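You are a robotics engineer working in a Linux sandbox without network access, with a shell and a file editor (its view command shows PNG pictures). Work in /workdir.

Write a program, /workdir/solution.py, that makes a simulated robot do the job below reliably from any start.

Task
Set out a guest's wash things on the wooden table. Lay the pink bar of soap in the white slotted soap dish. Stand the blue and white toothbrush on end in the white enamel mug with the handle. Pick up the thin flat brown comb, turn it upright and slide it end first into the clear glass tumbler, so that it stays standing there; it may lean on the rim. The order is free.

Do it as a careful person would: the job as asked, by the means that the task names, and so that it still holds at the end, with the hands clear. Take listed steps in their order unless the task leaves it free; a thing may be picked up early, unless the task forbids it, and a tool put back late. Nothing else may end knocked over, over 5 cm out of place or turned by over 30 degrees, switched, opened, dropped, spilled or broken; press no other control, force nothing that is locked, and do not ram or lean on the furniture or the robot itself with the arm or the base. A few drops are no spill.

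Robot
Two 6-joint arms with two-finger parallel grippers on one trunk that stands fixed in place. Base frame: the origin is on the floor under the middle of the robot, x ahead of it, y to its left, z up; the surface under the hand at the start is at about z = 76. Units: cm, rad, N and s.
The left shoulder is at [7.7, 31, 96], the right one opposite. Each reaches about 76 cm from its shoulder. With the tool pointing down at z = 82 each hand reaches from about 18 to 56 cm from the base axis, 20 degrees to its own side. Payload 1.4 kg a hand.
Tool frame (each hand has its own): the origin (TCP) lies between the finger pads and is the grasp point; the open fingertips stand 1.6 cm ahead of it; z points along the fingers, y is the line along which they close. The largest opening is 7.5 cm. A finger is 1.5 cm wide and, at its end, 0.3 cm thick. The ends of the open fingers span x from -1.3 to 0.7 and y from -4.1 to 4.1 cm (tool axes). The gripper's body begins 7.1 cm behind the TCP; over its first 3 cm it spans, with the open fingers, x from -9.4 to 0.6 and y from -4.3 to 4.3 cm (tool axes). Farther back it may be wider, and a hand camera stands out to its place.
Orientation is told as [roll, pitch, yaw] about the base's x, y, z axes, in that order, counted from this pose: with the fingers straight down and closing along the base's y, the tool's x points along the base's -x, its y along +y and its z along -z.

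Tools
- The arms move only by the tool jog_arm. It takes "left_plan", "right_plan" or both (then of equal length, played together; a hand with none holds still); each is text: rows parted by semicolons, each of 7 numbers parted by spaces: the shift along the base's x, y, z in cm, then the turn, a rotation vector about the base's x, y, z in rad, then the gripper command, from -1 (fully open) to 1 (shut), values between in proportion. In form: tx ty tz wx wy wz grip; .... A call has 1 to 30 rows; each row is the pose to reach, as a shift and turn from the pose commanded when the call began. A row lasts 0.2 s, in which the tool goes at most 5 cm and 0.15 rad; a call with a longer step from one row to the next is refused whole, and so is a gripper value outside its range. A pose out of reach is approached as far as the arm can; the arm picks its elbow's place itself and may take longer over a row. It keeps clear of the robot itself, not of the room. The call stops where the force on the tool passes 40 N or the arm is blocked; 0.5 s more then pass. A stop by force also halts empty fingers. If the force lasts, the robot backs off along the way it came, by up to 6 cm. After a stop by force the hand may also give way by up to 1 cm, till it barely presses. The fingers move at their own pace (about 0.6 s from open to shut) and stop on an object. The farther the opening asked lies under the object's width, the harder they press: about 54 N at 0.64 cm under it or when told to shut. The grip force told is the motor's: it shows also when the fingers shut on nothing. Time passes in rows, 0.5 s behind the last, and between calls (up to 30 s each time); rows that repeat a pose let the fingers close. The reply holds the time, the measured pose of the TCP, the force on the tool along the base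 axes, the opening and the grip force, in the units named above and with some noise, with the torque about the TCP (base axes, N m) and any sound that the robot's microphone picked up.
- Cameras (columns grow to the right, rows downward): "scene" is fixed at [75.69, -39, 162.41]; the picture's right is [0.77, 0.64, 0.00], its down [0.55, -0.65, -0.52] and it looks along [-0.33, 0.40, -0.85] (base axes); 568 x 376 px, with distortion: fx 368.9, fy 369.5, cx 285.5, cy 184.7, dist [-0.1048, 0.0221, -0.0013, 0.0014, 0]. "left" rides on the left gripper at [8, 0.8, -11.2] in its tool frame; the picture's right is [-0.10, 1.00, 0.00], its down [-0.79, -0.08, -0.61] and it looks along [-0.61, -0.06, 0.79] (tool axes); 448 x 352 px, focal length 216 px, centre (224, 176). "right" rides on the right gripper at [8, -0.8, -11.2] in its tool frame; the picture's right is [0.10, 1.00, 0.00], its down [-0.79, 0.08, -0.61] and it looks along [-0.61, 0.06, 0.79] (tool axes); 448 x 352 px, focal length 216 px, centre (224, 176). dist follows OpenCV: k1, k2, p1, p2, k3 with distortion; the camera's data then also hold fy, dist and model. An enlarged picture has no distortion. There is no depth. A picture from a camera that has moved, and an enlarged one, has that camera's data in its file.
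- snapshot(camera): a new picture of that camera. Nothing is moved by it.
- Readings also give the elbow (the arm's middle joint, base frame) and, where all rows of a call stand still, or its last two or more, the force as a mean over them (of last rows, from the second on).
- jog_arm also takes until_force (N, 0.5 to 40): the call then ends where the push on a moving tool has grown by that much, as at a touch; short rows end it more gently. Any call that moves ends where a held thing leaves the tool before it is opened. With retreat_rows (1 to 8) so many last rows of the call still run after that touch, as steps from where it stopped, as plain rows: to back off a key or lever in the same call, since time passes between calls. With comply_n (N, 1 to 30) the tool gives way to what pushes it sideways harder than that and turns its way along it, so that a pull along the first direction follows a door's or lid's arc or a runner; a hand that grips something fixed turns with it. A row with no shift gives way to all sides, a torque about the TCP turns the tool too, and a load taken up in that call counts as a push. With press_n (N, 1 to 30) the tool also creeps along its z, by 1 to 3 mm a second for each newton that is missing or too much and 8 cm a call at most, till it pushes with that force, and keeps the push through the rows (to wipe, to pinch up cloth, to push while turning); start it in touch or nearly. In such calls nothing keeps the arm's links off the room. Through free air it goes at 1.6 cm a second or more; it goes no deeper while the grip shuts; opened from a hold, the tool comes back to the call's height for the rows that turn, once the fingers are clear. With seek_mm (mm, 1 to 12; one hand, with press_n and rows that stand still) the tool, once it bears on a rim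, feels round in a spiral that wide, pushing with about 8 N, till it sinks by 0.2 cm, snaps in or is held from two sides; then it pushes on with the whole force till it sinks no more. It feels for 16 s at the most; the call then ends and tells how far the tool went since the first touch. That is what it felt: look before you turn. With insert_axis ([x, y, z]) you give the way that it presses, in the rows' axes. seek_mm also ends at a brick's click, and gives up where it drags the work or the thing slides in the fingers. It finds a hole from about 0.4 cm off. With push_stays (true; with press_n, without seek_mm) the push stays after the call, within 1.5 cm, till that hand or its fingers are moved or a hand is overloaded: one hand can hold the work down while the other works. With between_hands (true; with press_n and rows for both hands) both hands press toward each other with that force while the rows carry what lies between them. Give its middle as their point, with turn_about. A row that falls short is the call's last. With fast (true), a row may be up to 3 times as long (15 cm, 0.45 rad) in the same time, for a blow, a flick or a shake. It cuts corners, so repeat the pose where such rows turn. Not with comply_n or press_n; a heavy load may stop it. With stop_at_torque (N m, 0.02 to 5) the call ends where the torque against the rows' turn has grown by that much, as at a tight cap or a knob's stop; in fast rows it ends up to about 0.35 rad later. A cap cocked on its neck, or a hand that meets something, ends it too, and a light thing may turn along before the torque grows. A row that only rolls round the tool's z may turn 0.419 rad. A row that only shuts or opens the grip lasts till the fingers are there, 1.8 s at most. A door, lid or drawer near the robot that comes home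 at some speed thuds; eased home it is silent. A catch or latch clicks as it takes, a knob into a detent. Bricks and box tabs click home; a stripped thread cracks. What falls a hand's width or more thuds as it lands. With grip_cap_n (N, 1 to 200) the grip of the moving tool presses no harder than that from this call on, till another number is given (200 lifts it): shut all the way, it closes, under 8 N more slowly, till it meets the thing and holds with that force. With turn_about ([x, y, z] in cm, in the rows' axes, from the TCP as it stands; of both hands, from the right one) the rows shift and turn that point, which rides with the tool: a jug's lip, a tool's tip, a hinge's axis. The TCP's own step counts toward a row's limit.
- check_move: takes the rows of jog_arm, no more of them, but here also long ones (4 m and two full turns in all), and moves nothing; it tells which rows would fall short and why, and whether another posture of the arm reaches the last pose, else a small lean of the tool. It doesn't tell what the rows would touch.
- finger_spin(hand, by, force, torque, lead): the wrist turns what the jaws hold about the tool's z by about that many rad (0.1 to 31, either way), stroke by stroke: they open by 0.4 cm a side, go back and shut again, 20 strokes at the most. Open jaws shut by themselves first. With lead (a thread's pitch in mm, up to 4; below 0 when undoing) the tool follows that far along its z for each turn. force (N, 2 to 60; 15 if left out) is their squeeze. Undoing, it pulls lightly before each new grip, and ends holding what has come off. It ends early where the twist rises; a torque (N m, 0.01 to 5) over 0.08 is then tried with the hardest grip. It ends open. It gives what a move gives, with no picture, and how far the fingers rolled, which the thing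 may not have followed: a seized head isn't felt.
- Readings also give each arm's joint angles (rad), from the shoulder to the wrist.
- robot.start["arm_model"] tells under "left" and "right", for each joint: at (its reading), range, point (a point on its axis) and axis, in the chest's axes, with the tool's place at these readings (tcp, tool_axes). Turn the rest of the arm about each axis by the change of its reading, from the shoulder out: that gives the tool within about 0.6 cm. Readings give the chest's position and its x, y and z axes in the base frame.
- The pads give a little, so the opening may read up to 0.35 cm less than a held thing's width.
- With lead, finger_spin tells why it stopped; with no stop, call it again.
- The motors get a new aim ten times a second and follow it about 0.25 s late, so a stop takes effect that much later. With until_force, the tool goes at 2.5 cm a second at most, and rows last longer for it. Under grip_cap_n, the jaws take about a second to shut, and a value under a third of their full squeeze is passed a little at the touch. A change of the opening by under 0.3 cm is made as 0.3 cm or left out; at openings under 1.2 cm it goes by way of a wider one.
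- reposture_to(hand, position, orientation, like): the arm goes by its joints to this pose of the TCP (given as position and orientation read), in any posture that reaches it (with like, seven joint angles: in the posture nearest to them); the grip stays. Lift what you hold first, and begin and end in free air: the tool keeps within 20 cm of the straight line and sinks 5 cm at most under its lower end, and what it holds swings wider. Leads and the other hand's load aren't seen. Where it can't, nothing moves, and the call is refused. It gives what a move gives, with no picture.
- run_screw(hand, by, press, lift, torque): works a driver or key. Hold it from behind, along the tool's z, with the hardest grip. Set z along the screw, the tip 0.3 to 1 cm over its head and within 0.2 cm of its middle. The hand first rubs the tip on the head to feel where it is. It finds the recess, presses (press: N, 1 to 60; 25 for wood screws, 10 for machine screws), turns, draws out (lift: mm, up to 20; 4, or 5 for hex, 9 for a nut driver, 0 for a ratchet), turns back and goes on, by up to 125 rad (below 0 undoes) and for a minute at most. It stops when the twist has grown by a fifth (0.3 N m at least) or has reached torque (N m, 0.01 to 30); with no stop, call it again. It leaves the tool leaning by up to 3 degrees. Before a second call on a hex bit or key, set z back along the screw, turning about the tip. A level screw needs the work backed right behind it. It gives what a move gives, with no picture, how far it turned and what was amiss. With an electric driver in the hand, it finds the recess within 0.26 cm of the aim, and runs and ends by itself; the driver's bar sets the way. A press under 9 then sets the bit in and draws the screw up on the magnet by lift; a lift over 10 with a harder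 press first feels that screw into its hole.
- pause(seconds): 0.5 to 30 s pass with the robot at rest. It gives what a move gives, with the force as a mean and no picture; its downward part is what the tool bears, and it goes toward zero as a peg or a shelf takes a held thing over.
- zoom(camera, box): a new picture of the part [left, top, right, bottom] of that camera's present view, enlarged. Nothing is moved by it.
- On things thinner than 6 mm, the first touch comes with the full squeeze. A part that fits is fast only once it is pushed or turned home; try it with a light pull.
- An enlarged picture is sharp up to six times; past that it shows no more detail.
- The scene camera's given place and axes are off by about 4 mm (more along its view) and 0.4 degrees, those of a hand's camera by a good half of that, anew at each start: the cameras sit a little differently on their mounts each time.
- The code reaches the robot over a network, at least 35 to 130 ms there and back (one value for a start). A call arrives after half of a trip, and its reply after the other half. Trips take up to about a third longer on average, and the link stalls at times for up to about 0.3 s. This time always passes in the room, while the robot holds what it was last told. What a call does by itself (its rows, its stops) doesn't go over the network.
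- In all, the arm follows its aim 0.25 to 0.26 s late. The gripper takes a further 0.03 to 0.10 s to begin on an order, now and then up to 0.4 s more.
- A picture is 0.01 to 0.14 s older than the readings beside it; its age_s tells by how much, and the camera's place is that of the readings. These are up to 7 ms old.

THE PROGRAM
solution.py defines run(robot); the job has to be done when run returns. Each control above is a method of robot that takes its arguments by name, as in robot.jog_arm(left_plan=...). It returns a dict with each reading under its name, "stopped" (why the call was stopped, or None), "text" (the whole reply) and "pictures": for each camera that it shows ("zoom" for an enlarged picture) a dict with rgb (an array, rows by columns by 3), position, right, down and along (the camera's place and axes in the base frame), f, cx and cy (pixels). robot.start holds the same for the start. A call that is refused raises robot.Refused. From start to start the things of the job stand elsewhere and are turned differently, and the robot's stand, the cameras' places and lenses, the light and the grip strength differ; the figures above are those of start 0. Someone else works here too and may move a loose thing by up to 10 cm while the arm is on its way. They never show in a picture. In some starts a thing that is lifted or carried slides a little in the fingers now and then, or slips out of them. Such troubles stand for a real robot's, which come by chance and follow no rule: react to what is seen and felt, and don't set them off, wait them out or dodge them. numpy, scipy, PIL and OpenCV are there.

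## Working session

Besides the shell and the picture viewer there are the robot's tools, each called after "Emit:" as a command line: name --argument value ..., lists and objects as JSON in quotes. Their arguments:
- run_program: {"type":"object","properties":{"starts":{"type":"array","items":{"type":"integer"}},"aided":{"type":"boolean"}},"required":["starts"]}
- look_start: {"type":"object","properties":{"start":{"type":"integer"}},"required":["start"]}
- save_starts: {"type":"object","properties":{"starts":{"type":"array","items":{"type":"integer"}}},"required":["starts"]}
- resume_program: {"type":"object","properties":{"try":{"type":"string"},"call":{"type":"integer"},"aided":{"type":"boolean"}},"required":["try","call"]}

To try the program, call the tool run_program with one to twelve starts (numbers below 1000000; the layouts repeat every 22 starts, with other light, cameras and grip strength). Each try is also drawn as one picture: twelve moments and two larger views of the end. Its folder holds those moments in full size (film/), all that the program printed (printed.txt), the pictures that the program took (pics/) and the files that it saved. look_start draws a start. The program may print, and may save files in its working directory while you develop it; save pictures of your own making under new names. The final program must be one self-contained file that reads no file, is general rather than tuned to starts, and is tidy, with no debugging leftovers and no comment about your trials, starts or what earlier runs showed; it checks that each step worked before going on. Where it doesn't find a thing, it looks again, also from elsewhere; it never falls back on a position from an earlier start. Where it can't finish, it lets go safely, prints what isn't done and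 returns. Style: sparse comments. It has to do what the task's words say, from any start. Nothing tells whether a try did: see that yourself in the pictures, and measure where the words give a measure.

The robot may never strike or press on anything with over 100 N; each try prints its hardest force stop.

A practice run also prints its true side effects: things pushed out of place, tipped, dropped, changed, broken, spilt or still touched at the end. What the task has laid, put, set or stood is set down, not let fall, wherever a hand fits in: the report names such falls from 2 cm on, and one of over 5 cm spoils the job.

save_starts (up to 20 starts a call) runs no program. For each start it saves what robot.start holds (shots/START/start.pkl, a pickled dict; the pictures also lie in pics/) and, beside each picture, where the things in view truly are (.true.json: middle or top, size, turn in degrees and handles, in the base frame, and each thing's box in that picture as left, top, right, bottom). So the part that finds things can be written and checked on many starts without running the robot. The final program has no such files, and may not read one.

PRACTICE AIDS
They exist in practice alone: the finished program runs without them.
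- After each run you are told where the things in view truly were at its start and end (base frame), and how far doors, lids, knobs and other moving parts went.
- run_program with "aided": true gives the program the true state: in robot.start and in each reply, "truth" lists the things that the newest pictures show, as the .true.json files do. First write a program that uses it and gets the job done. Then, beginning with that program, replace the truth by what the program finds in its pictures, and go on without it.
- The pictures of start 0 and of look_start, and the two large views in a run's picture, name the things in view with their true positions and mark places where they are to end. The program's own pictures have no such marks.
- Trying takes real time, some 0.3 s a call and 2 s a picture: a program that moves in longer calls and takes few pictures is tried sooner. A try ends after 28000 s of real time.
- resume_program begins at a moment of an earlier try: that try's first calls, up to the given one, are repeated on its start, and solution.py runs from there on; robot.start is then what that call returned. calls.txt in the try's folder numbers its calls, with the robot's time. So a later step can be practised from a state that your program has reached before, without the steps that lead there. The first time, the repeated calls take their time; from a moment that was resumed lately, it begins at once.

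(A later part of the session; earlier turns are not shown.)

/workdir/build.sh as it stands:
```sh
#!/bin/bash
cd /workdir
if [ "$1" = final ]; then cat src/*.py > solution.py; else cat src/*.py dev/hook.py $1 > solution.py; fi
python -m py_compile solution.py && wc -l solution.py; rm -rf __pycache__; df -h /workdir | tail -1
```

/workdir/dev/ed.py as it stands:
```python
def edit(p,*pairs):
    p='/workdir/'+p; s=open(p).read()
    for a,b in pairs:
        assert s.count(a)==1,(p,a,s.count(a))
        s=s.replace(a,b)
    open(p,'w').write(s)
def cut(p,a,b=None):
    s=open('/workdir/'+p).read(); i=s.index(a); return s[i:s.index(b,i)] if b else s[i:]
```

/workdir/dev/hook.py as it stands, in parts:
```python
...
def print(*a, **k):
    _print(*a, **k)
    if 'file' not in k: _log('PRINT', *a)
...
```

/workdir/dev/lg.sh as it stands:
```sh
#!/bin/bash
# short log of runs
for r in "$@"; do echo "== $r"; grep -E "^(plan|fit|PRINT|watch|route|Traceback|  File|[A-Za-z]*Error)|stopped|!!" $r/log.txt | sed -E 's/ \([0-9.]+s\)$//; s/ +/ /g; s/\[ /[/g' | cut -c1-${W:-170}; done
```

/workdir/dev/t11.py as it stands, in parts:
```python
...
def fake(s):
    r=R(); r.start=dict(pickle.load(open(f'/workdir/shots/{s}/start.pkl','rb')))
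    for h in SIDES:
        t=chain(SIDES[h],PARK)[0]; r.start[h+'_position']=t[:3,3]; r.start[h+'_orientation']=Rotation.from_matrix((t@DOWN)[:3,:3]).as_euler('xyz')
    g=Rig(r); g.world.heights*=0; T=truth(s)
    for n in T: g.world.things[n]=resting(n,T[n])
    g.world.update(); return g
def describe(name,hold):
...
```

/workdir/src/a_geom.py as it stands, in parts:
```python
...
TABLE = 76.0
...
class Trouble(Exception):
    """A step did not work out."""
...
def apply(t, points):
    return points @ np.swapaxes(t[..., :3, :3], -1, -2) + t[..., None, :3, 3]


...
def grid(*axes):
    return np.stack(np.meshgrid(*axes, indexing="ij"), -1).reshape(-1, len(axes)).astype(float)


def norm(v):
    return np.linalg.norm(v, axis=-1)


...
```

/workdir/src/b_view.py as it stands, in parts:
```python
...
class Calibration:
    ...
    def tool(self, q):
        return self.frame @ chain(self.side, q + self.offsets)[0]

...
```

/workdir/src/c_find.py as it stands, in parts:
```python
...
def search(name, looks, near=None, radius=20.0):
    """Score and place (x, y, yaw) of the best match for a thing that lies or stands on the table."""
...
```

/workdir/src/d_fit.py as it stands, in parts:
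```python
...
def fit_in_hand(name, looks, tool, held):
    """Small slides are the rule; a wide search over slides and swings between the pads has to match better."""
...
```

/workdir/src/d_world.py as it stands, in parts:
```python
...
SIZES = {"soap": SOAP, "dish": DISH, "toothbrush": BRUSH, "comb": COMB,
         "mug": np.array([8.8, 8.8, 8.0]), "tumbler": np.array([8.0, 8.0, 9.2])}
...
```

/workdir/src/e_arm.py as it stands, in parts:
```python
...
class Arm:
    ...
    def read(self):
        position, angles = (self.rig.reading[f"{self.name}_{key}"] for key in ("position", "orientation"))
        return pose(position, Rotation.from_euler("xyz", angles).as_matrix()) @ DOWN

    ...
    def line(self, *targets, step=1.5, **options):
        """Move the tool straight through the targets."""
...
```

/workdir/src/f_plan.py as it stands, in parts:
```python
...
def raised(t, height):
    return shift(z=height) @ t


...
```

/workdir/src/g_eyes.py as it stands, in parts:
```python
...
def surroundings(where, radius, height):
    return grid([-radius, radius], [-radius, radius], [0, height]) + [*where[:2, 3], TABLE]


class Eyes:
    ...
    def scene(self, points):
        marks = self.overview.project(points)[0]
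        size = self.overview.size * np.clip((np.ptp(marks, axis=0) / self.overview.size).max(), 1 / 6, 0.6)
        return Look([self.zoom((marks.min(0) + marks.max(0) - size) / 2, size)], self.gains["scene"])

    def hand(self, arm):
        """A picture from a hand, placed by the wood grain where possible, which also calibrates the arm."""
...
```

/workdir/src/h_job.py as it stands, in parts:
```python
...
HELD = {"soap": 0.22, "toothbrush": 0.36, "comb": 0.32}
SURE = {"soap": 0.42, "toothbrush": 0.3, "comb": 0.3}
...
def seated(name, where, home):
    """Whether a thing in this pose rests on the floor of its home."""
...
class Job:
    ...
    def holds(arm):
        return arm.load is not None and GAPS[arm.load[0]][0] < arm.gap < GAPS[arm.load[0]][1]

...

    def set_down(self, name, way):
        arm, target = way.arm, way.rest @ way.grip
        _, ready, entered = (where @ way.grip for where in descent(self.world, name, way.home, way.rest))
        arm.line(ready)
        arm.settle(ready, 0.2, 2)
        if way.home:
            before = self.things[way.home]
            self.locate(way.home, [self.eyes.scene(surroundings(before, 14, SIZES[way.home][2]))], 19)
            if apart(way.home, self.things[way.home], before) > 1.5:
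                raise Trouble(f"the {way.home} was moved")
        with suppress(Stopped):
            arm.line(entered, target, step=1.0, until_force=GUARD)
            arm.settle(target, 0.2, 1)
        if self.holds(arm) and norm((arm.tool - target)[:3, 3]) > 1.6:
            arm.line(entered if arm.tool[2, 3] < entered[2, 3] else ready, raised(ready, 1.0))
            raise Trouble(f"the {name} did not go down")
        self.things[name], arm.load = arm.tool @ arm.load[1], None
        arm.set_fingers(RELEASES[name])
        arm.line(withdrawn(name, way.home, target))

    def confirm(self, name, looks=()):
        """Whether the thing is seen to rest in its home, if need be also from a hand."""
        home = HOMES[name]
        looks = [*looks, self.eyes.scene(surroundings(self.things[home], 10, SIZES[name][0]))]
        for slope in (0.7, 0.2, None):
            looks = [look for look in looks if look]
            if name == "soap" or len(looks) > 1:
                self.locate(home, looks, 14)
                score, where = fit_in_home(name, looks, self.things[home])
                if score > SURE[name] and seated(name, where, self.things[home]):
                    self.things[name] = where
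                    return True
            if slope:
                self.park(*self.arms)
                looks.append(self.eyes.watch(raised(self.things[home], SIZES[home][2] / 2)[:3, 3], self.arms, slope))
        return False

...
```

```bash
cd /workdir && sed -i 's/g.world.update()/g.world.update(1.0)/' dev/t11.py && W=150 dev/lg.sh runs/015_start{4,10,16} | grep -v "^watch" | awk '!/fit_on_table/ || $3<0.5' | cut -c1-150
```

```text
== runs/015_start4
plan ==== soap 5.0 left flip0 lean 24 along -0.4 -> dish [58.19 0.5 79. ] dn 31
fit_in_hand soap 0.42 n2 d=[-0. 0.1 -0. 0.4 0.1 1.5] at [58.2 0.6 82.7] tilt 20 | true ([58.8, -0.1, 83.0], 21)
fit_in_home soap 0.63 n2 seated True at [58. 0.2 78.6] tilt 4 | true ([58.7, -0.4, 78.4], 0)
plan ==== toothbrush 2.0 right flip0 lean -8 along 2.4 -> mug [69.23 -19.2 86.01] dn 77
fit_on_table toothbrush 0.05 d=[-0.1 -1.2 -4.8] at [30.2 -29.5 76.6] tilt 0 | true ([22.8, -32.5, 76.8], 11)
fit_on_table toothbrush 0.02 d=[0.4 0.4 -0.1] at [31.8 -28.8 76.6] tilt 0 | true ([22.8, -32.5, 76.8], 11)
plan ==== toothbrush 3.2 right flip0 lean 0 along 2.2 -> mug [68.64 -18.18 86.01] dn 85
fit_in_hand toothbrush 0.59 n2 d=[-0. 0. 0. 0.2 -0.5 -0. ] at [66.4 -19.9 96.1] tilt 85 | true ([66.6, -21.0, 95.9], 86)
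fit_in_home toothbrush 0.27 n2 seated True at [68.8 -18.4 86.2] tilt 85 | true ([69.0, -19.3, 85.9], 86)
fit_in_home toothbrush 0.33 n3 seated True at [68.7 -18.2 85.7] tilt 83 | true ([69.0, -19.3, 85.9], 86)
plan ==== comb 1.6 left flip0 lean -8 along 5.4 -> tumbler [44.62 -15.08 86.03] dn 75
 #115 t204.3 l n8 d=[0.14 0.23 8.3 ] tool=[40.43 9.83 83.85] F=[-2. 0. 0.] gap 1.16 gf 0 stopped in row 8 (left hand): the held thing left the tool; t
PRINT Trouble: the left arm was stopped: stopped in row 8 (left hand): the held thing left the tool; the commanded pose is now the measured one.
plan ==== comb 1.7 left flip0 lean 0 along 5.2 -> tumbler [45.49 -13.83 86.03] dn 83
 #135 t234.0 l n8 d=[0.13 0.19 8.71] tool=[40.58 10. 83.7 ] F=[3. -2. 2.] gap 1.39 gf 0 stopped in row 8 (left hand): the held thing left the tool; th
PRINT Trouble: the left arm was stopped: stopped in row 8 (left hand): the held thing left the tool; the commanded pose is now the measured one.
plan ==== comb 1.7 left flip0 lean 0 along 5.2 -> tumbler [45.48 -13.82 86.03] dn 83
fit_in_hand comb 0.41 n2 d=[0.1 0. 0. 0.4 1.2 0.5] at [43.7 -13.1 96.4] tilt 82 | true ([44.0, -13.5, 96.7], 83)
fit_in_home comb 0.56 n2 seated True at [45. -14.1 84.4] tilt 56 | true ([45.4, -14.6, 84.6], 57)
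fit comb 0.50
fit soap 0.64
fit toothbrush 0.33
PRINT The soap is in the dish.
PRINT The toothbrush is in the mug.
PRINT The comb is in the tumbler.
== runs/015_start10
plan ==== soap 3.5 left flip1 lean 24 along 0.4 -> dish [58.4 0.7 78.84] dn 31
fit_in_hand soap 0.38 n2 d=[0.1 -0.1 -0. -0.1 -0.7 0.1] at [58.3 0.9 82.4] tilt 7 | true ([58.6, 1.0, 82.6], 6)
fit_in_home soap 0.69 n2 seated True at [58.5 0.7 78.5] tilt 1 | true ([58.8, 0.6, 78.4], 0)
plan ==== toothbrush 1.2 right flip0 lean -16 along 2.6 -> mug [61.06 -28.69 86.01] dn 69
fit_in_hand toothbrush 0.54 n2 d=[0. 0. -0.2 0.3 1.5 -0.9] at [58.2 -28.2 95.8] tilt 83 | true ([57.9, -28.4, 95.7], 84)
fit_in_home toothbrush 0.34 n2 seated True at [60.9 -28.4 86. ] tilt 85 | true ([60.9, -28.8, 85.9], 85)
plan ==== comb 1.8 left flip0 lean -8 along 5.4 -> tumbler [47.12 4.27 86.03] dn 75
fit_in_hand comb 0.46 n2 d=[0.1 -0. 0. 0.7 1.1 -0.3] at [45.2 4.2 96.5] tilt 82 | true ([45.2, 4.4, 96.8], 82)
fit_in_home comb 0.45 n2 seated True at [47.6 3.8 85.6] tilt 75 | true ([47.3, 4.1, 85.8], 76)
fit comb 0.19
fit_in_home comb 0.28 n2 seated True at [47.3 4. 85.6] tilt 78 | true ([47.3, 4.1, 85.8], 76)
fit_in_home comb 0.26 n3 seated True at [47.4 3.8 85.7] tilt 79 | true ([47.3, 4.1, 85.8], 76)
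fit soap 0.77
fit toothbrush 0.20
fit_in_home toothbrush 0.44 n2 seated True at [61. -28.6 85.8] tilt 84 | true ([60.9, -28.8, 85.9], 85)
fit_in_home comb 0.29 n2 seated True at [47.4 3.8 85.8] tilt 79 | true ([47.3, 4.1, 85.8], 76)
fit_in_home comb 0.28 n3 seated True at [47.3 4.1 85.7] tilt 78 | true ([47.3, 4.1, 85.8], 76)
PRINT Trouble: the comb was not found.
fit soap 0.78
fit toothbrush 0.21
fit_in_home toothbrush 0.45 n2 seated True at [61. -28.6 85.7] tilt 84 | true ([60.9, -28.8, 85.9], 85)
PRINT The soap is in the dish.
PRINT The toothbrush is in the mug.
PRINT Not done: the comb was not seen in the tumbler.
== runs/015_start16
plan ==== soap 1.9 left flip1 lean 32 along 0.5 -> dish [53.54 1.84 78.5 ] dn 32
 #44 t79.7 l n7 d=[0.24 0.02 7.21] tool=[30.9 17.68 83.5 ] F=[-0. 0. -0.] gap 0.86 gf 0 stopped in row 6 (left hand): the held thing left the tool; th
PRINT Trouble: the left arm was stopped: stopped in row 6 (left hand): the held thing left the tool; the commanded pose is now the measured one.
plan ==== soap 1.9 left flip1 lean 32 along 0.5 -> dish [53.53 1.84 78.5 ] dn 32
fit_in_hand soap 0.35 n2 d=[0.2 -0.1 0.1 1.3 0.5 0.4] at [53.5 2. 82.2] tilt 1 | true ([53.7, 1.8, 82.2], 1)
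fit_in_home soap 0.60 n2 seated True at [53.2 2.1 78.6] tilt 7 | true ([53.5, 1.8, 78.4], 0)
plan ==== toothbrush 2.7 right flip1 lean -16 along 1.8 -> None [28. -32. 76.6] dn 16
fit_on_table toothbrush 0.19 d=[0. 0.9 2.4] at [22.9 -29. 76.6] tilt 0 | true ([27.5, -23.0, 76.8], 0)
fit_on_table toothbrush 0.17 d=[-0.6 0.9 2.3] at [23.3 -28.5 76.6] tilt 0 | true ([27.5, -23.0, 76.8], 0)
plan ==== toothbrush 2.6 right flip1 lean 8 along 2.5 -> None [32.5 -27.5 76.6] dn 8
fit_in_hand toothbrush 0.55 n2 d=[-0. 0. 0.2 -0.3 -0.2 -1.4] at [32.4 -27.5 83.4] tilt 0 | true ([32.7, -27.7, 83.7], 2)
plan ==== toothbrush 1.2 right flip0 lean -16 along 2.6 -> mug [54.97 -15.94 86.01] dn 69
fit_in_hand toothbrush 0.64 n2 d=[-0. 0. 0.7 -0.4 -7.2 -0.5] at [53.7 -16.9 95.7] tilt 88 | true ([53.2, -17.6, 95.4], 93)
plan ==== toothbrush 0.3 right flip0 lean -23 along 3.0 -> mug [54.98 -15.95 86.01] dn 62
fit_in_hand toothbrush 0.57 n2 d=[0.1 0.1 0. -0.3 0.5 -0.4] at [53. -17.6 96.1] tilt 84 | true ([52.5, -18.2, 95.9], 86)
fit_in_home toothbrush 0.50 n2 seated True at [54.5 -16.6 83.7] tilt 51 | true ([54.6, -16.6, 83.8], 47)
plan ==== comb 3.0 left flip0 lean 0 along 5.2 -> tumbler [22.28 -15.02 86.03] dn 83
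fit_on_table comb 0.44 d=[-0.1 -0. -0. ] at [21.9 7.7 76.2] tilt 0 | true ([22.2, 7.7, 76.2], 0)
fit_on_table comb 0.44 d=[0.1 0. 0.1] at [21.8 7.7 76.2] tilt 0 | true ([22.2, 7.7, 76.2], 0)
fit_in_hand comb 0.35 n2 d=[-0. -0. 0. -0.3 1.6 -0.3] at [22.5 -13.1 96.3] tilt 81 | true ([22.8, -13.1, 95.9], 82)
fit_in_home comb 0.36 n2 seated True at [22.8 -14.9 86. ] tilt 82 | true ([22.8, -15.0, 85.9], 82)
fit comb 0.32
fit soap 0.73
fit toothbrush 0.57
PRINT The soap is in the dish.
PRINT The toothbrush is in the mug.
PRINT The comb is in the tumbler.
```

View /workdir/runs/015_start10/film.png

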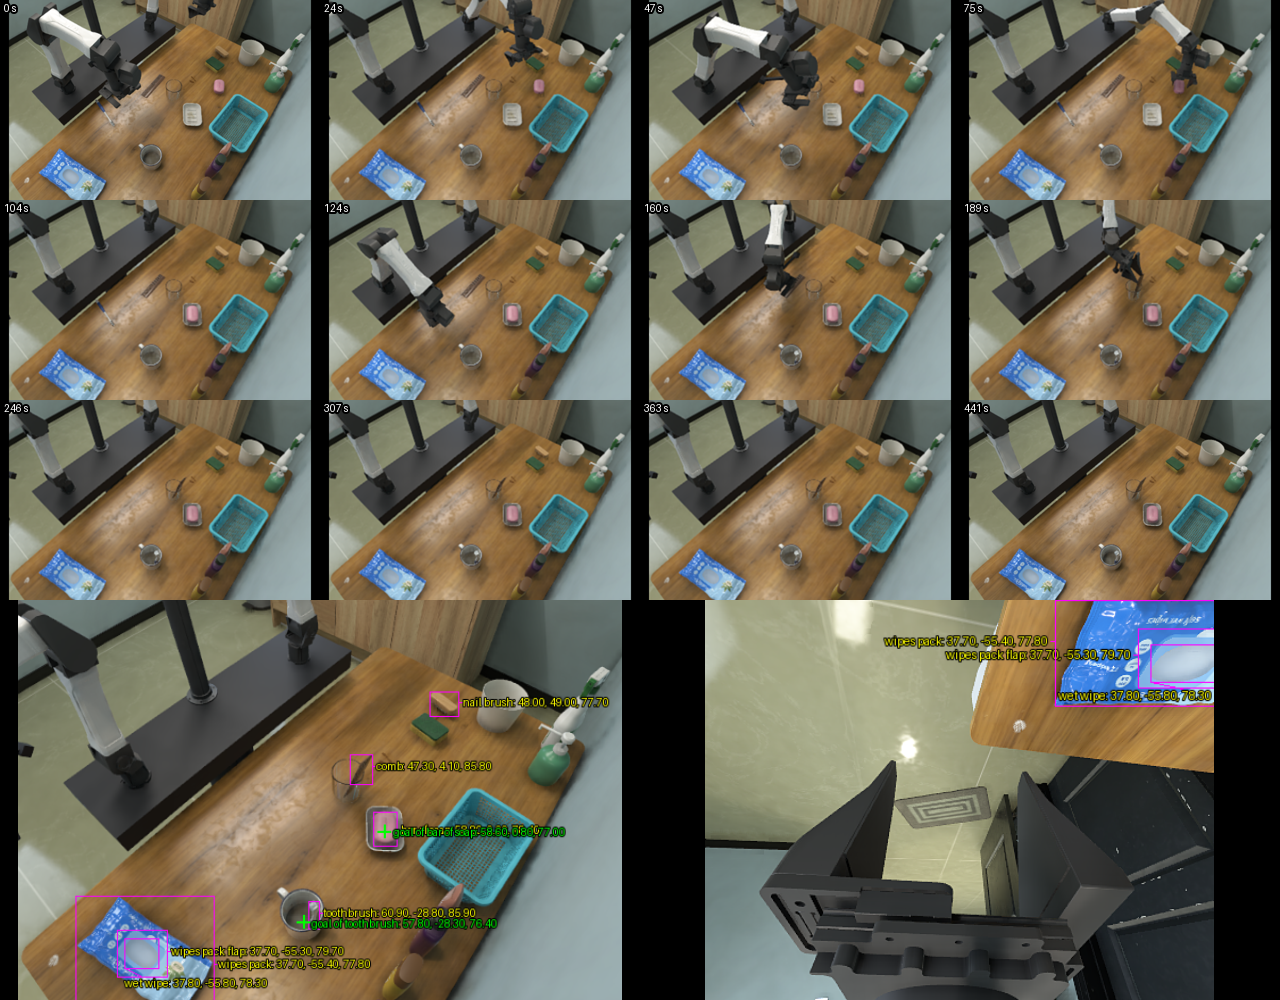

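```bash
cd /workdir && cat > /tmp/e4.py <<'EOF'
exec(open('/workdir/dev/ed.py').read())
H='src/h_job.py'
edit(H,
('''                if score > SURE[name] and seated(name, where, self.things[home]):
''','''                expected = name in self.things and norm((where - self.things[name])[:3, 3]) < 1.2
                if score > SURE[name] * (0.7 if expected else 1.0) and seated(name, where, self.things[home]):
'''),
(cut(H,'        if self.holds(arm) and norm((arm.tool - target)','        self.things[name], arm.load = arm.tool @ arm.load[1], None'),
'''        if self.holds(arm) and (norm((arm.tool - target)[:3, 3]) > 1.6 or not self.has_entered(arm, way.home)):
            arm.line(entered if arm.tool[2, 3] < entered[2, 3] else ready, raised(ready, 1.0))
            raise Trouble(f"the {name} did not go down into its place")
'''),
('    def set_down(self','''    def has_entered(self, arm, home):
        """False if a long load is seen to have swung or slid so that it misses the mouth of its home."""
        name, held = arm.load
        if home not in ("mug", "tumbler"):
            return True
        looks = [self.eyes.hand(arm), self.eyes.scene(surroundings(self.things[home], 11, SIZES[name][0]))]
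        score, seen = fit_in_hand(name, looks, arm.tool, held)
        axis = apply(arm.tool @ seen, grid(np.linspace(-0.5, 0.5, 30) * SIZES[name][0], [0], [0]))
        mouth = axis[abs(axis[:, 2] - TABLE - SIZES[home][2] + 1.0) < 1.0]
        if score < HELD[name] or (norm(mouth[:, :2] - self.things[home][:2, 3]) < SIZES[home][0] / 2).any():
            return True
        arm.load = name, seen
        return False

    def set_down(self'''))
edit('dev/lg.sh',('"^(plan|fit|PRINT|watch|route|','"^(plan|fit|PRINT|route|'))
EOF
python /tmp/e4.py && cat > dev/sm.py <<'EOF'
import sys,re,glob
# one-line-per-event summary of runs: only what is unusual
for r in sys.argv[1:]:
    L=open(r+'/log.txt').read().splitlines(); o=[]; last=''
    for l in L:
        l=re.sub(r' +',' ',l)
        m=re.match(r'(fit_in_hand|fit_in_home|fit_on_table|fit) (\w+) ([-\d.]+)',l)
        if l.startswith('plan'):
            p=l.split(); o.append('\n   %s %s'%(p[2][:4],'NONE' if p[3]=='NONE' else p[3]+p[4][0]+('>table' if 'None' in l else '')))
        elif m:
            k={'fit_in_hand':'H','fit_in_home':'C','fit_on_table':'T','fit':'R'}[m[1]]; s=k+m[3][-2:]
            if k=='H':
                d=[float(v) for v in re.search(r'd=\[(.*?)\]',l)[1].split()]
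                if max(map(abs,d[:3]))>0.8 or abs(d[4])>6: s+='(%.1f,%.1f,%.0f°)'%(d[0],d[2],d[4])
            if k=='C':
                t=re.search(r'tilt (\d+) \| true \(\[.*\], (\d+)',l); s+=('' if 'True' in l else 'x')+('(%s/%s)'%t.groups() if t and m[2]!='soap' else '')
            o.append(s)
        elif l.startswith('PRINT') and ' is in the ' not in l: o.append('«%s»'%re.sub(r'the (left|right) arm was stopped: stopped in|; the commanded.*|Trouble: ','',l[6:]))
        elif l.startswith('watch'): o.append('w')
        elif '!!' in l: o.append('!reach')
        elif 'Error' in l or l.startswith('route'): o.append(l)
    print(r[5:],' '.join(o))
EOF
python dev/sm.py runs/015_start{1,7,13}; ./build.sh
```

```text
015_start1 
   soap 2.0l T70 T67 H39 C66 
   toot 2.1r T81 T83 H68 C39(76/84) 
   comb 1.5l T53 T53 H40 C52(55/57) R43 R76 R35
015_start7 
   soap 1.9l T07 T06 
   soap 1.9l T71 T71 H39 C53 
   toot 4.1r T83 T80 H47 C30(53/47) w C39(53/47) 
   comb 1.1l T43 T47 H37 C35(81/80) R29 R72 R54
015_start13 
   soap 2.1l T87 T84 H50 C64 
   toot 1.4r T85 T84 H54 C33(84/86) 
   comb 1.3l T60 T64 H36 C33(78/84) R20 w C35(84/84) R77 R22
1734 solution.py
/dev/vda        252G  3.4G   78G   5% /
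```

Emit:
run_program --starts '[6,8,9,12,14,17,18,19,20,21]' --aided true

```text
start 6: the program ran to its end; ended at 286 s after 177 calls; force stops 0; side effects: none; picture: runs/016_start6/film.png
truly, at the start (base frame, cm): bar of soap middle [57.9, 30.3, 77.5], turned 149.0 degrees; soap dish top [64.6, 8.3, 77.0], turned 128.0 degrees; toothbrush middle [50.7, -27.4, 76.8], turned -69.0 degrees; comb middle [33.5, 8.8, 76.2], turned 71.0 degrees; tumbler middle [52.5, -7.9, 80.6], turned 137.0 degrees; nail brush middle [53.0, 54.0, 77.7], turned -15.0 degrees; sponge middle [55.0, 42.0, 77.6]; wipes pack flap middle [42.7, -50.3, 79.7], turned to -0.0 degrees (shut 0.0, open 176.0); wipes pack middle [42.7, -50.4, 77.8], turned -170.0 degrees; wet wipe middle [42.8, -50.8, 78.3], its own corners [[50.8, -44.2, 78.3], [33.0, -47.2, 78.3], [33.7, -50.9, 78.4], [51.4, -47.9, 78.4]], 66% lying open
truly, at the end (base frame, cm): bar of soap middle [64.4, 8.3, 78.4], turned 127.0 degrees; soap dish top [64.5, 8.3, 77.0], turned 128.0 degrees; toothbrush middle [74.9, -21.4, 85.9], turned 18.0 degrees; comb middle [54.5, -10.1, 85.9], turned -49.0 degrees; wipes pack flap middle [42.7, -50.3, 79.7], turned to -0.0 degrees (shut 0.0, open 176.0); wet wipe middle [42.8, -50.8, 78.3], its own corners [[50.8, -44.2, 78.3], [33.0, -47.2, 78.3], [33.7, -50.9, 78.4], [51.4, -47.9, 78.4]], 66% lying open; wipes pack middle [42.7, -50.4, 77.8], turned -170.0 degrees
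truly, parts that move: wipes pack flap turns from 0 (shut) to 176 (open) degrees: -0 at the start, -0 to -0 on the way, -0 at the end; shampoo bottle lid turns from 0 (shut) to 150 (open) degrees: -0 at the start, -0 to -0 on the way, -0 at the end; soap pump slides from 0 (shut) to 13 (open) mm: -0 at the start, -0 to -0 on the way, -0 at the end
Trouble: the left arm was stopped: stopped in row 7 (left hand): the held thing left the tool; the commanded pose is now the measured one.
Trouble: the left arm was stopped: stopped in row 8 (left hand): the held thing left the tool; the commanded pose is now the measured one.
The soap is in the dish.
The toothbrush is in the mug.
The comb is in the tumbler.

start 8: the program ran to its end; ended at 339 s after 218 calls; force stops 0; side effects: toothbrush was dropped, not set down; picture: runs/016_start8/film.png
truly, at the start (base frame, cm): bar of soap middle [43.9, 26.0, 77.5], turned 90.0 degrees; soap dish top [56.9, 20.5, 77.0], turned 9.0 degrees; toothbrush middle [22.8, -27.3, 76.8], turned -89.0 degrees; comb middle [25.7, 17.3, 76.2], turned 4.0 degrees; tumbler top [26.5, 2.5, 77.2], turned -35.0 degrees; tumbler middle [26.5, 2.5, 80.6], turned -35.0 degrees; enamel mug middle [53.3, -1.1, 80.0], turned 96.0 degrees; soap dish middle [56.9, 20.5, 77.2], turned 9.0 degrees; sponge middle [50.0, 37.0, 77.6]; nail brush middle [48.0, 49.0, 77.7], turned -15.0 degrees
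truly, at the end (base frame, cm): bar of soap middle [56.7, 20.6, 78.4], turned -172.0 degrees; soap dish top [56.9, 20.5, 77.0], turned 9.0 degrees; toothbrush middle [52.3, -11.9, 76.8], turned 118.0 degrees; mug top [53.5, -2.5, 76.4], turned 96.0 degrees; comb middle [25.3, -0.2, 85.8], turned -113.0 degrees; tumbler top [26.5, 2.5, 77.2], turned -35.0 degrees; wipes pack flap middle [37.7, -55.3, 79.7], turned to -0.0 degrees (shut 0.0, open 176.0); wet wipe middle [37.8, -55.8, 78.3], its own corners [[45.8, -49.2, 78.3], [28.0, -52.2, 78.3], [28.7, -55.9, 78.4], [46.4, -52.9, 78.4]], 66% lying open; wipes pack middle [37.7, -55.3, 77.8], turned -170.0 degrees; nail brush middle [48.0, 49.0, 77.7], turned -15.0 degrees
truly, parts that move: wipes pack flap turns from 0 (shut) to 176 (open) degrees: -0 at the start, -0 to -0 on the way, -0 at the end; shampoo bottle lid turns from 0 (shut) to 150 (open) degrees: -0 at the start, -0 to -0 on the way, -0 at the end; soap pump slides from 0 (shut) to 13 (open) mm: -0 at the start, -0 to -0 on the way, -0 at the end
Trouble: the right arm was stopped: out of reach.
Trouble: the right arm was stopped: out of reach.
Trouble: the right arm was stopped: out of reach.
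Trouble: the right arm was stopped: out of reach.
Trouble: the right arm was stopped: stopped in row 9 (right hand): the held thing left the tool; the commanded pose is now the measured one.
Trouble: the left arm was stopped: stopped in row 8 (left hand): the held thing left the tool; the commanded pose is now the measured one.
Trouble: there is no way to take the toothbrush to the mug.
The soap is in the dish.
Not done: the toothbrush was not seen in the mug.
The comb is in the tumbler.

start 9: the program ran to its end; ended at 193 s after 119 calls; force stops 0; side effects: none; picture: runs/016_start9/film.png
truly, at the start (base frame, cm): bar of soap middle [50.8, 27.2, 77.5], turned 73.0 degrees; soap dish top [55.9, 13.3, 77.0], turned 163.0 degrees; toothbrush middle [28.5, -27.4, 76.8], turned 37.0 degrees; comb middle [38.6, 19.3, 76.2], turned 96.0 degrees; tumbler top [30.5, 2.6, 77.2], turned -137.0 degrees; tumbler middle [30.5, 2.6, 80.6], turned -137.0 degrees; enamel mug middle [50.2, -10.1, 80.0], turned -52.0 degrees; nail brush middle [48.0, 54.0, 77.7], turned -15.0 degrees; sponge middle [50.0, 42.0, 77.6]; soap dish middle [55.9, 13.3, 77.2], turned 163.0 degrees; wipes pack flap middle [37.7, -50.3, 79.7], turned to -0.0 degrees (shut 0.0, open 176.0); wipes pack middle [37.7, -50.4, 77.8], turned -170.0 degrees; wet wipe middle [37.8, -50.8, 78.3], its own corners [[45.8, -44.2, 78.3], [28.0, -47.2, 78.3], [28.7, -50.9, 78.4], [46.4, -47.9, 78.4]], 66% lying open; waste tub middle [63.0, 60.0, 81.3], turned -90.0 degrees
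truly, at the end (base frame, cm): bar of soap middle [55.8, 13.5, 78.4], turned -16.0 degrees; soap dish top [55.9, 13.3, 77.0], turned 163.0 degrees; toothbrush middle [50.9, -6.3, 85.9], turned 63.0 degrees; mug top [49.3, -8.9, 76.4], turned -52.0 degrees; comb middle [30.5, -0.3, 85.9], turned -90.0 degrees; tumbler top [30.5, 2.6, 77.2], turned -137.0 degrees; wipes pack flap middle [37.7, -50.3, 79.7], turned to -0.0 degrees (shut 0.0, open 176.0); wet wipe middle [37.8, -50.8, 78.3], its own corners [[45.8, -44.2, 78.3], [28.0, -47.2, 78.3], [28.7, -50.9, 78.4], [46.4, -47.9, 78.4]], 66% lying open; wipes pack middle [37.7, -50.4, 77.8], turned -170.0 degrees; nail brush middle [48.0, 54.0, 77.7], turned -15.0 degrees
truly, parts that move: wipes pack flap turns from 0 (shut) to 176 (open) degrees: -0 at the start, -0 to -0 on the way, -0 at the end; shampoo bottle lid turns from 0 (shut) to 150 (open) degrees: -0 at the start, -0 to -0 on the way, -0 at the end; soap pump slides from 0 (shut) to 13 (open) mm: -0 at the start, -0 to -0 on the way, -0 at the end
The soap is in the dish.
The toothbrush is in the mug.
The comb is in the tumbler.

start 12: the program ran to its end; ended at 215 s after 136 calls; force stops 0; side effects: none; picture: runs/016_start12/film.png
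truly, at the start (base frame, cm): bar of soap middle [47.1, 22.0, 77.5], turned 136.0 degrees; soap dish top [55.1, 7.3, 77.0], turned -123.0 degrees; toothbrush middle [34.8, -13.0, 76.8], turned -78.0 degrees; comb middle [29.5, 19.4, 76.2], turned 66.0 degrees; tumbler middle [43.2, -11.0, 80.6], turned -180.0 degrees; enamel mug middle [58.0, -20.5, 80.0], turned 124.0 degrees; soap dish middle [55.1, 7.3, 77.2], turned -123.0 degrees; nail brush middle [53.0, 54.0, 77.7], turned -15.0 degrees; sponge middle [55.0, 42.0, 77.6]; wipes pack flap middle [42.7, -50.3, 79.7], turned to -0.0 degrees (shut 0.0, open 176.0)
truly, at the end (base frame, cm): bar of soap middle [54.9, 7.7, 78.4], turned 54.0 degrees; soap dish top [55.0, 7.4, 77.0], turned -123.0 degrees; toothbrush middle [62.0, -21.2, 85.9], turned 7.0 degrees; comb middle [44.1, -13.3, 84.6], turned -67.0 degrees; wipes pack flap middle [42.7, -50.3, 79.7], turned to -0.0 degrees (shut 0.0, open 176.0); wet wipe middle [42.8, -50.8, 78.3], its own corners [[50.8, -44.2, 78.3], [33.0, -47.2, 78.3], [33.7, -50.9, 78.4], [51.4, -47.9, 78.4]], 66% lying open; wipes pack middle [42.7, -50.3, 77.8], turned -170.0 degrees
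truly, parts that move: wipes pack flap turns from 0 (shut) to 176 (open) degrees: -0 at the start, -0 to -0 on the way, -0 at the end; shampoo bottle lid turns from 0 (shut) to 150 (open) degrees: -0 at the start, -0 to -0 on the way, -0 at the end
The soap is in the dish.
The toothbrush is in the mug.
The comb is in the tumbler.

start 14: the program ran to its end; ended at 612 s after 322 calls; force stops 0; side effects: none; picture: runs/016_start14/film.png
truly, at the start (base frame, cm): bar of soap middle [51.4, 21.3, 77.5], turned -60.0 degrees; soap dish top [62.7, 1.5, 77.0], turned -49.0 degrees; toothbrush middle [39.7, -25.1, 76.8], turned -101.0 degrees; comb middle [27.9, 12.8, 76.2], turned 136.0 degrees; tumbler top [25.4, -9.2, 77.2], turned -106.0 degrees; tumbler middle [25.4, -9.2, 80.6], turned -106.0 degrees; nail brush middle [53.0, 49.0, 77.7], turned -15.0 degrees; enamel mug middle [58.8, -17.4, 80.0], turned 113.0 degrees; sponge middle [55.0, 37.0, 77.6]; soap dish middle [62.7, 1.5, 77.2], turned -49.0 degrees; waste tub middle [68.0, 55.0, 81.3], turned -90.0 degrees
truly, at the end (base frame, cm): bar of soap middle [62.8, 1.7, 78.4], turned -48.0 degrees; soap dish top [62.7, 1.5, 77.0], turned -49.0 degrees; toothbrush middle [62.4, -18.0, 85.9], turned 23.0 degrees; comb middle [25.3, -11.6, 84.6], turned 87.0 degrees; tumbler top [25.4, -9.2, 77.2], turned -106.0 degrees; wipes pack flap middle [42.7, -55.3, 79.7], turned to -0.0 degrees (shut 0.0, open 176.0); wet wipe middle [42.8, -55.8, 78.3], its own corners [[50.8, -49.2, 78.3], [33.0, -52.2, 78.3], [33.7, -55.9, 78.4], [51.4, -52.9, 78.4]], 66% lying open; wipes pack middle [42.7, -55.4, 77.8], turned -170.0 degrees
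truly, parts that move: wipes pack flap turns from 0 (shut) to 176 (open) degrees: -0 at the start, -0 to -0 on the way, -0 at the end; shampoo bottle lid turns from 0 (shut) to 150 (open) degrees: -0 at the start, -0 to -0 on the way, -0 at the end; soap pump slides from 0 (shut) to 13 (open) mm: -0 at the start, -0 to -0 on the way, -0 at the end
Trouble: the comb was not found.
Trouble: the comb was not found.
The soap is in the dish.
The toothbrush is in the mug.
Not done: the comb was not seen in the tumbler.

start 17: the program ran to its end; ended at 269 s after 155 calls; force stops 0; side effects: none; picture: runs/016_start17/film.png
truly, at the start (base frame, cm): bar of soap middle [51.4, 15.6, 77.5], turned -15.0 degrees; soap dish top [68.5, 7.4, 77.0], turned -33.0 degrees; toothbrush middle [32.9, -17.0, 76.8], turned 172.0 degrees; comb middle [33.2, 16.2, 76.2], turned 72.0 degrees; tumbler middle [38.9, -8.5, 80.6], turned 83.0 degrees; enamel mug middle [51.9, -5.8, 80.0], turned 105.0 degrees; nail brush middle [58.0, 54.0, 77.7], turned -15.0 degrees; sponge middle [60.0, 42.0, 77.6]; soap dish middle [68.5, 7.4, 77.2], turned -33.0 degrees
truly, at the end (base frame, cm): bar of soap middle [68.0, 7.7, 78.4], turned -34.0 degrees; soap dish top [68.5, 7.4, 77.0], turned -33.0 degrees; toothbrush middle [54.6, -5.3, 85.9], turned 38.0 degrees; comb middle [39.9, -11.3, 85.9], turned -71.0 degrees
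truly, parts that move: wipes pack flap turns from 0 (shut) to 176 (open) degrees: -0 at the start, -0 to -0 on the way, -0 at the end; shampoo bottle lid turns from 0 (shut) to 150 (open) degrees: -0 at the start, -0 to -0 on the way, -0 at the end
The soap is in the dish.
The toothbrush is in the mug.
The comb is in the tumbler.

start 18: the program ran to its end; ended at 202 s after 126 calls; force stops 0; side effects: none; picture: runs/016_start18/film.png
truly, at the start (base frame, cm): bar of soap middle [56.2, 21.9, 77.5], turned 105.0 degrees; soap dish top [61.4, 0.5, 77.0], turned 87.0 degrees; toothbrush middle [50.5, -31.0, 76.8], turned 53.0 degrees; mug top [66.4, -14.0, 76.4], turned -138.0 degrees; comb middle [40.8, 11.6, 76.2], turned 22.0 degrees; tumbler top [50.2, -7.2, 77.2], turned -89.0 degrees; tumbler middle [50.2, -7.2, 80.6], turned -89.0 degrees; nail brush middle [53.0, 54.0, 77.7], turned -15.0 degrees; sponge middle [55.0, 42.0, 77.6]; soap dish middle [61.4, 0.5, 77.2], turned 87.0 degrees; enamel mug middle [65.3, -15.0, 80.0], turned -138.0 degrees; wipes pack flap middle [42.7, -50.3, 79.7], turned to -0.0 degrees (shut 0.0, open 176.0); wipes pack middle [42.7, -50.4, 77.8], turned -170.0 degrees; wet wipe middle [42.8, -50.8, 78.3], its own corners [[50.8, -44.2, 78.3], [33.0, -47.2, 78.3], [33.7, -50.9, 78.4], [51.4, -47.9, 78.4]], 66% lying open
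truly, at the end (base frame, cm): bar of soap middle [61.6, 0.8, 78.4], turned 93.0 degrees; soap dish top [61.3, 0.5, 77.0], turned 88.0 degrees; toothbrush middle [68.8, -11.9, 85.9], turned 32.0 degrees; comb middle [51.5, -9.8, 85.9], turned -63.0 degrees; wipes pack flap middle [42.7, -50.3, 79.7], turned to -0.0 degrees (shut 0.0, open 176.0); wet wipe middle [42.8, -50.8, 78.3], its own corners [[50.8, -44.2, 78.3], [33.0, -47.2, 78.3], [33.7, -50.9, 78.4], [51.4, -47.9, 78.4]], 66% lying open; wipes pack middle [42.7, -50.4, 77.8], turned -170.0 degrees
truly, parts that move: wipes pack flap turns from 0 (shut) to 176 (open) degrees: -0 at the start, -0 to -0 on the way, -0 at the end; shampoo bottle lid turns from 0 (shut) to 150 (open) degrees: -0 at the start, -0 to -0 on the way, -0 at the end
The soap is in the dish.
The toothbrush is in the mug.
The comb is in the tumbler.

start 19: the program ran to its end; ended at 203 s after 122 calls; force stops 0; side effects: none; picture: runs/016_start19/film.png
truly, at the start (base frame, cm): bar of soap middle [57.3, 23.2, 77.5], turned -148.0 degrees; soap dish top [51.2, -11.6, 77.0], turned -90.0 degrees; toothbrush middle [39.4, -30.5, 76.8], turned -135.0 degrees; comb middle [34.8, 18.1, 76.2], turned 61.0 degrees; tumbler top [28.8, -13.4, 77.2], turned -54.0 degrees; tumbler middle [28.8, -13.4, 80.6], turned -54.0 degrees; soap dish middle [51.2, -11.6, 77.2], turned -90.0 degrees; nail brush middle [53.0, 54.0, 77.7], turned -15.0 degrees; sponge middle [55.0, 42.0, 77.6]; enamel mug middle [65.4, -16.6, 80.0], turned -60.0 degrees; wipes pack flap middle [42.7, -50.3, 79.7], turned to -0.0 degrees (shut 0.0, open 176.0); wipes pack middle [42.7, -50.4, 77.8], turned -170.0 degrees; wet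 wipe middle [42.8, -50.8, 78.3], its own corners [[50.8, -44.2, 78.3], [33.0, -47.2, 78.3], [33.7, -50.9, 78.4], [51.4, -47.9, 78.4]], 66% lying open
truly, at the end (base frame, cm): bar of soap middle [51.4, -11.6, 78.4], turned 88.0 degrees; soap dish top [51.2, -11.6, 77.0], turned -90.0 degrees; toothbrush middle [67.8, -14.4, 85.9], turned 25.0 degrees; comb middle [29.0, -16.3, 85.9], turned 92.0 degrees; wipes pack flap middle [42.7, -50.3, 79.7], turned to -0.0 degrees (shut 0.0, open 176.0); wet wipe middle [42.8, -50.8, 78.3], its own corners [[50.8, -44.2, 78.3], [33.0, -47.2, 78.3], [33.7, -50.9, 78.4], [51.4, -47.9, 78.4]], 66% lying open; wipes pack middle [42.7, -50.4, 77.8], turned -170.0 degrees
truly, parts that move: wipes pack flap turns from 0 (shut) to 176 (open) degrees: -0 at the start, -0 to -0 on the way, -0 at the end; shampoo bottle lid turns from 0 (shut) to 150 (open) degrees: -0 at the start, -0 to -0 on the way, -0 at the end; soap pump slides from 0 (shut) to 13 (open) mm: -0 at the start, -0 to -0 on the way, -0 at the end
The soap is in the dish.
The toothbrush is in the mug.
The comb is in the tumbler.

start 20: the program ran to its end; ended at 217 s after 124 calls; force stops 0; side effects: none; picture: runs/016_start20/film.png
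truly, at the start (base frame, cm): bar of soap middle [53.4, 15.1, 77.5], turned -103.0 degrees; soap dish top [58.2, 1.0, 77.0], turned 12.0 degrees; toothbrush middle [25.3, -20.4, 76.8], turned 38.0 degrees; comb middle [40.6, -10.4, 76.2], turned 68.0 degrees; sponge middle [50.0, 42.0, 77.6]; nail brush middle [48.0, 54.0, 77.7], turned -15.0 degrees; tumbler middle [51.7, -12.2, 80.6], turned -99.0 degrees; enamel mug middle [53.3, -31.6, 80.0], turned -155.0 degrees; wipes pack flap middle [37.7, -50.3, 79.7], turned to -0.0 degrees (shut 0.0, open 176.0); wipes pack middle [37.7, -50.4, 77.8], turned -170.0 degrees; wet wipe middle [37.8, -50.8, 78.3], its own corners [[45.8, -44.2, 78.3], [28.0, -47.2, 78.3], [28.7, -50.9, 78.4], [46.4, -47.9, 78.4]], 66% lying open; soap dish middle [58.2, 1.0, 77.2], turned 12.0 degrees
truly, at the end (base frame, cm): bar of soap middle [58.0, 1.1, 78.4], turned 12.0 degrees; soap dish top [58.2, 1.0, 77.0], turned 12.0 degrees; toothbrush middle [54.1, -27.9, 83.2], turned 100.0 degrees; mug top [54.7, -31.0, 76.4], turned -155.0 degrees; comb middle [53.5, -14.5, 85.9], turned -52.0 degrees; wipes pack flap middle [37.7, -50.3, 79.7], turned to -0.0 degrees (shut 0.0, open 176.0); wet wipe middle [37.8, -50.8, 78.3], its own corners [[45.8, -44.2, 78.3], [28.0, -47.2, 78.3], [28.7, -50.9, 78.4], [46.4, -47.9, 78.4]], 66% lying open; wipes pack middle [37.7, -50.4, 77.8], turned -170.0 degrees
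truly, parts that move: wipes pack flap turns from 0 (shut) to 176 (open) degrees: -0 at the start, -0 to -0 on the way, -0 at the end; shampoo bottle lid turns from 0 (shut) to 150 (open) degrees: -0 at the start, -0 to -0 on the way, -0 at the end; body wash bottle lid turns from 0 (shut) to 150 (open) degrees: -0 at the start, -0 to -0 on the way, -0 at the end
The soap is in the dish.
The toothbrush is in the mug.
The comb is in the tumbler.

start 21: the program ran to its end; ended at 262 s after 164 calls; force stops 0; side effects: none; picture: runs/016_start21/film.png
truly, at the start (base frame, cm): bar of soap middle [40.1, 28.9, 77.5], turned -148.0 degrees; soap dish top [55.5, 9.8, 77.0], turned -94.0 degrees; toothbrush middle [39.6, -28.0, 76.8], turned 58.0 degrees; comb middle [32.4, 16.3, 76.2], turned -162.0 degrees; tumbler top [30.9, -1.4, 77.2], turned 43.0 degrees; tumbler middle [30.9, -1.4, 80.6], turned 43.0 degrees; enamel mug middle [54.8, -8.9, 80.0], turned -164.0 degrees; nail brush middle [48.0, 54.0, 77.7], turned -15.0 degrees; sponge middle [50.0, 42.0, 77.6]; soap dish middle [55.5, 9.8, 77.2], turned -94.0 degrees; waste tub middle [63.0, 60.0, 81.3], turned -90.0 degrees
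truly, at the end (base frame, cm): bar of soap middle [55.7, 9.5, 78.4], turned -91.0 degrees; soap dish top [55.5, 9.8, 77.0], turned -94.0 degrees; toothbrush middle [59.3, -8.9, 85.9], turned -2.0 degrees; comb middle [31.0, -4.3, 85.9], turned 91.0 degrees; wipes pack flap middle [37.7, -50.3, 79.7], turned to -0.0 degrees (shut 0.0, open 176.0); wet wipe middle [37.8, -50.8, 78.3], its own corners [[45.8, -44.2, 78.3], [28.0, -47.2, 78.3], [28.7, -50.9, 78.4], [46.4, -47.9, 78.4]], 66% lying open; wipes pack middle [37.7, -50.4, 77.8], turned -170.0 degrees
truly, parts that move: wipes pack flap turns from 0 (shut) to 176 (open) degrees: -0 at the start, -0 to -0 on the way, -0 at the end; shampoo bottle lid turns from 0 (shut) to 150 (open) degrees: -0 at the start, -0 to -0 on the way, -0 at the end
Trouble: the right arm was stopped: stopped in row 6 (right hand): the held thing left the tool; the commanded pose is now the measured one.
Trouble: the right arm was stopped: stopped in row 7 (right hand): the held thing left the tool; the commanded pose is now the measured one.
The soap is in the dish.
The toothbrush is in the mug.
The comb is in the tumbler.
```

```bash
cd /workdir && python dev/sm.py runs/016_start{6,8,9,12,14,17,18,19,20,21} | cut -c1-420
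```

```text
016_start6 
   soap 3.9l T04 T00 
   soap 2.4l T31 T29 
   soap 2.4l T32 T30 
   soap 2.5l T66 T66 « row 7 (left hand): the held thing left the tool» 
   soap 2.5l T53 T55 H35 C55 
   toot 2.1r T86 T84 H51 H32(1.2,-0.0,0°) C32(85/86) 
   comb 1.1l T57 T51 « row 8 (left hand): the held thing left the tool» 
   comb 1.1l T59 T54 H44 H39 C48(82/82) R31 R69 R46
016_start8 
   soap 1.8l T80 T79 H36 C59 
   toot 2.0r !reach «the right arm was stopped: out of reach.» 
   toot 2.0r !reach «the right arm was stopped: out of reach.» 
   toot 2.0r !reach «the right arm was stopped: out of reach.» 
   toot 2.0r !reach «the right arm was stopped: out of reach.» 
   toot 2.0r !reach T80 T13 T07 
   toot 1.5r T80 T80 « row 9 (right hand): the held thing left the tool» 
   toot 2.3r T79 T78 H68 H27 C42(83/105) 
   comb 1.3l T61 T60 « row 8 (left hand): the held thing left the tool» 
   comb 1.4l T62 T58 H48 H49 C48(76/79) R50 R70 R06 w C14(45/11) w C13(41/11) 
   toot NONE 
   toot NONE 
   toot NONE «there is no way to take the toothbrush to the mug.» R48 R70 «Not done: the toothbrush was not seen in the mug.»
016_start9 
   soap 1.5l T81 T77 H36 C52 
   toot 1.3r T82 T82 H68 H44 C35(81/86) 
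   comb 1.2l T56 T58 H47 H45 C55(84/85) R48 R65 R35
016_start12 
   soap 2.2l T82 T05 T07 
   soap 2.4l T81 T77 H46 C61 
   toot 1.2r T82 T81 H55 H43 C39(81/83) 
   comb 1.1l T47 T51 H35 H33 C47(57/57) R45 R73 R27
016_start14 
   soap 2.4l T59 T51 H36(0.4,0.2,9°) C41 
   toot 1.2r T82 T28 T21 
   toot 1.3r T82 T78 H60 H42 C43(84/86) w 
   comb 1.4l T59 T57 H36 H28 C29(64/56) w C23(64/56) w C19(63/56) w w C24(60/56) w C26(58/56) w w w w w w w w w w w w w «the comb was not found.» R55 R29 w w C25(58/56) w C25(58/56) w w w w w w w w w w w w w «the comb was not found.» R57 R30 «Not done: the comb was not seen in the tumbler.»
016_start17 
   soap 3.7l T00 T04 
   soap 3.8l T72 T57 H43(0.5,0.3,10°) C48 
   toot 3.1r>table T77 T76 H56 
   toot 1.4r T76 T78 H62 H40 C44(85/87) 
   comb 1.2l T55 T55 H36 H39 C43(82/82) R37 R56 R35
016_start18 
   soap 4.5l T75 T62 H53 C55 
   toot 2.5r T81 T79 H60 H20 C25(83/85) 
   comb 1.6l T64 T58 H48 H40 C55(79/80) R44 R72 R31
016_start19 
   soap 3.3l T70 T52 H48(0.4,-0.1,11°) C56 
   toot 3.6r T82 T81 H57 H43 C39(85/86) 
   comb 1.0l T49 T55 H39 H37 C33(86/85) R45 R74 R28
016_start20 
   soap 2.8l T70 T61 H32 C53 
   toot 1.3r T77 T78 H56 H35 C23(48/132) w C33(48/132) 
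   comb 1.8l T52 T53 H39 H35 C48(82/82) R25 R72 R24
016_start21 
   soap 2.1l T87 T82 H53 C70 
   toot 1.4r T55 
   toot 3.2r T80 T78 « row 6 (right hand): the held thing left the tool» 
   toot 3.2r T80 T79 « row 7 (right hand): the held thing left the tool» 
   toot 3.2r T80 T77 H58 H25(-1.7,-0.2,0°) C29(84/85) 
   comb 1.4l T63 T65 H38 H34 C38(83/85) R37 R70 R30
```

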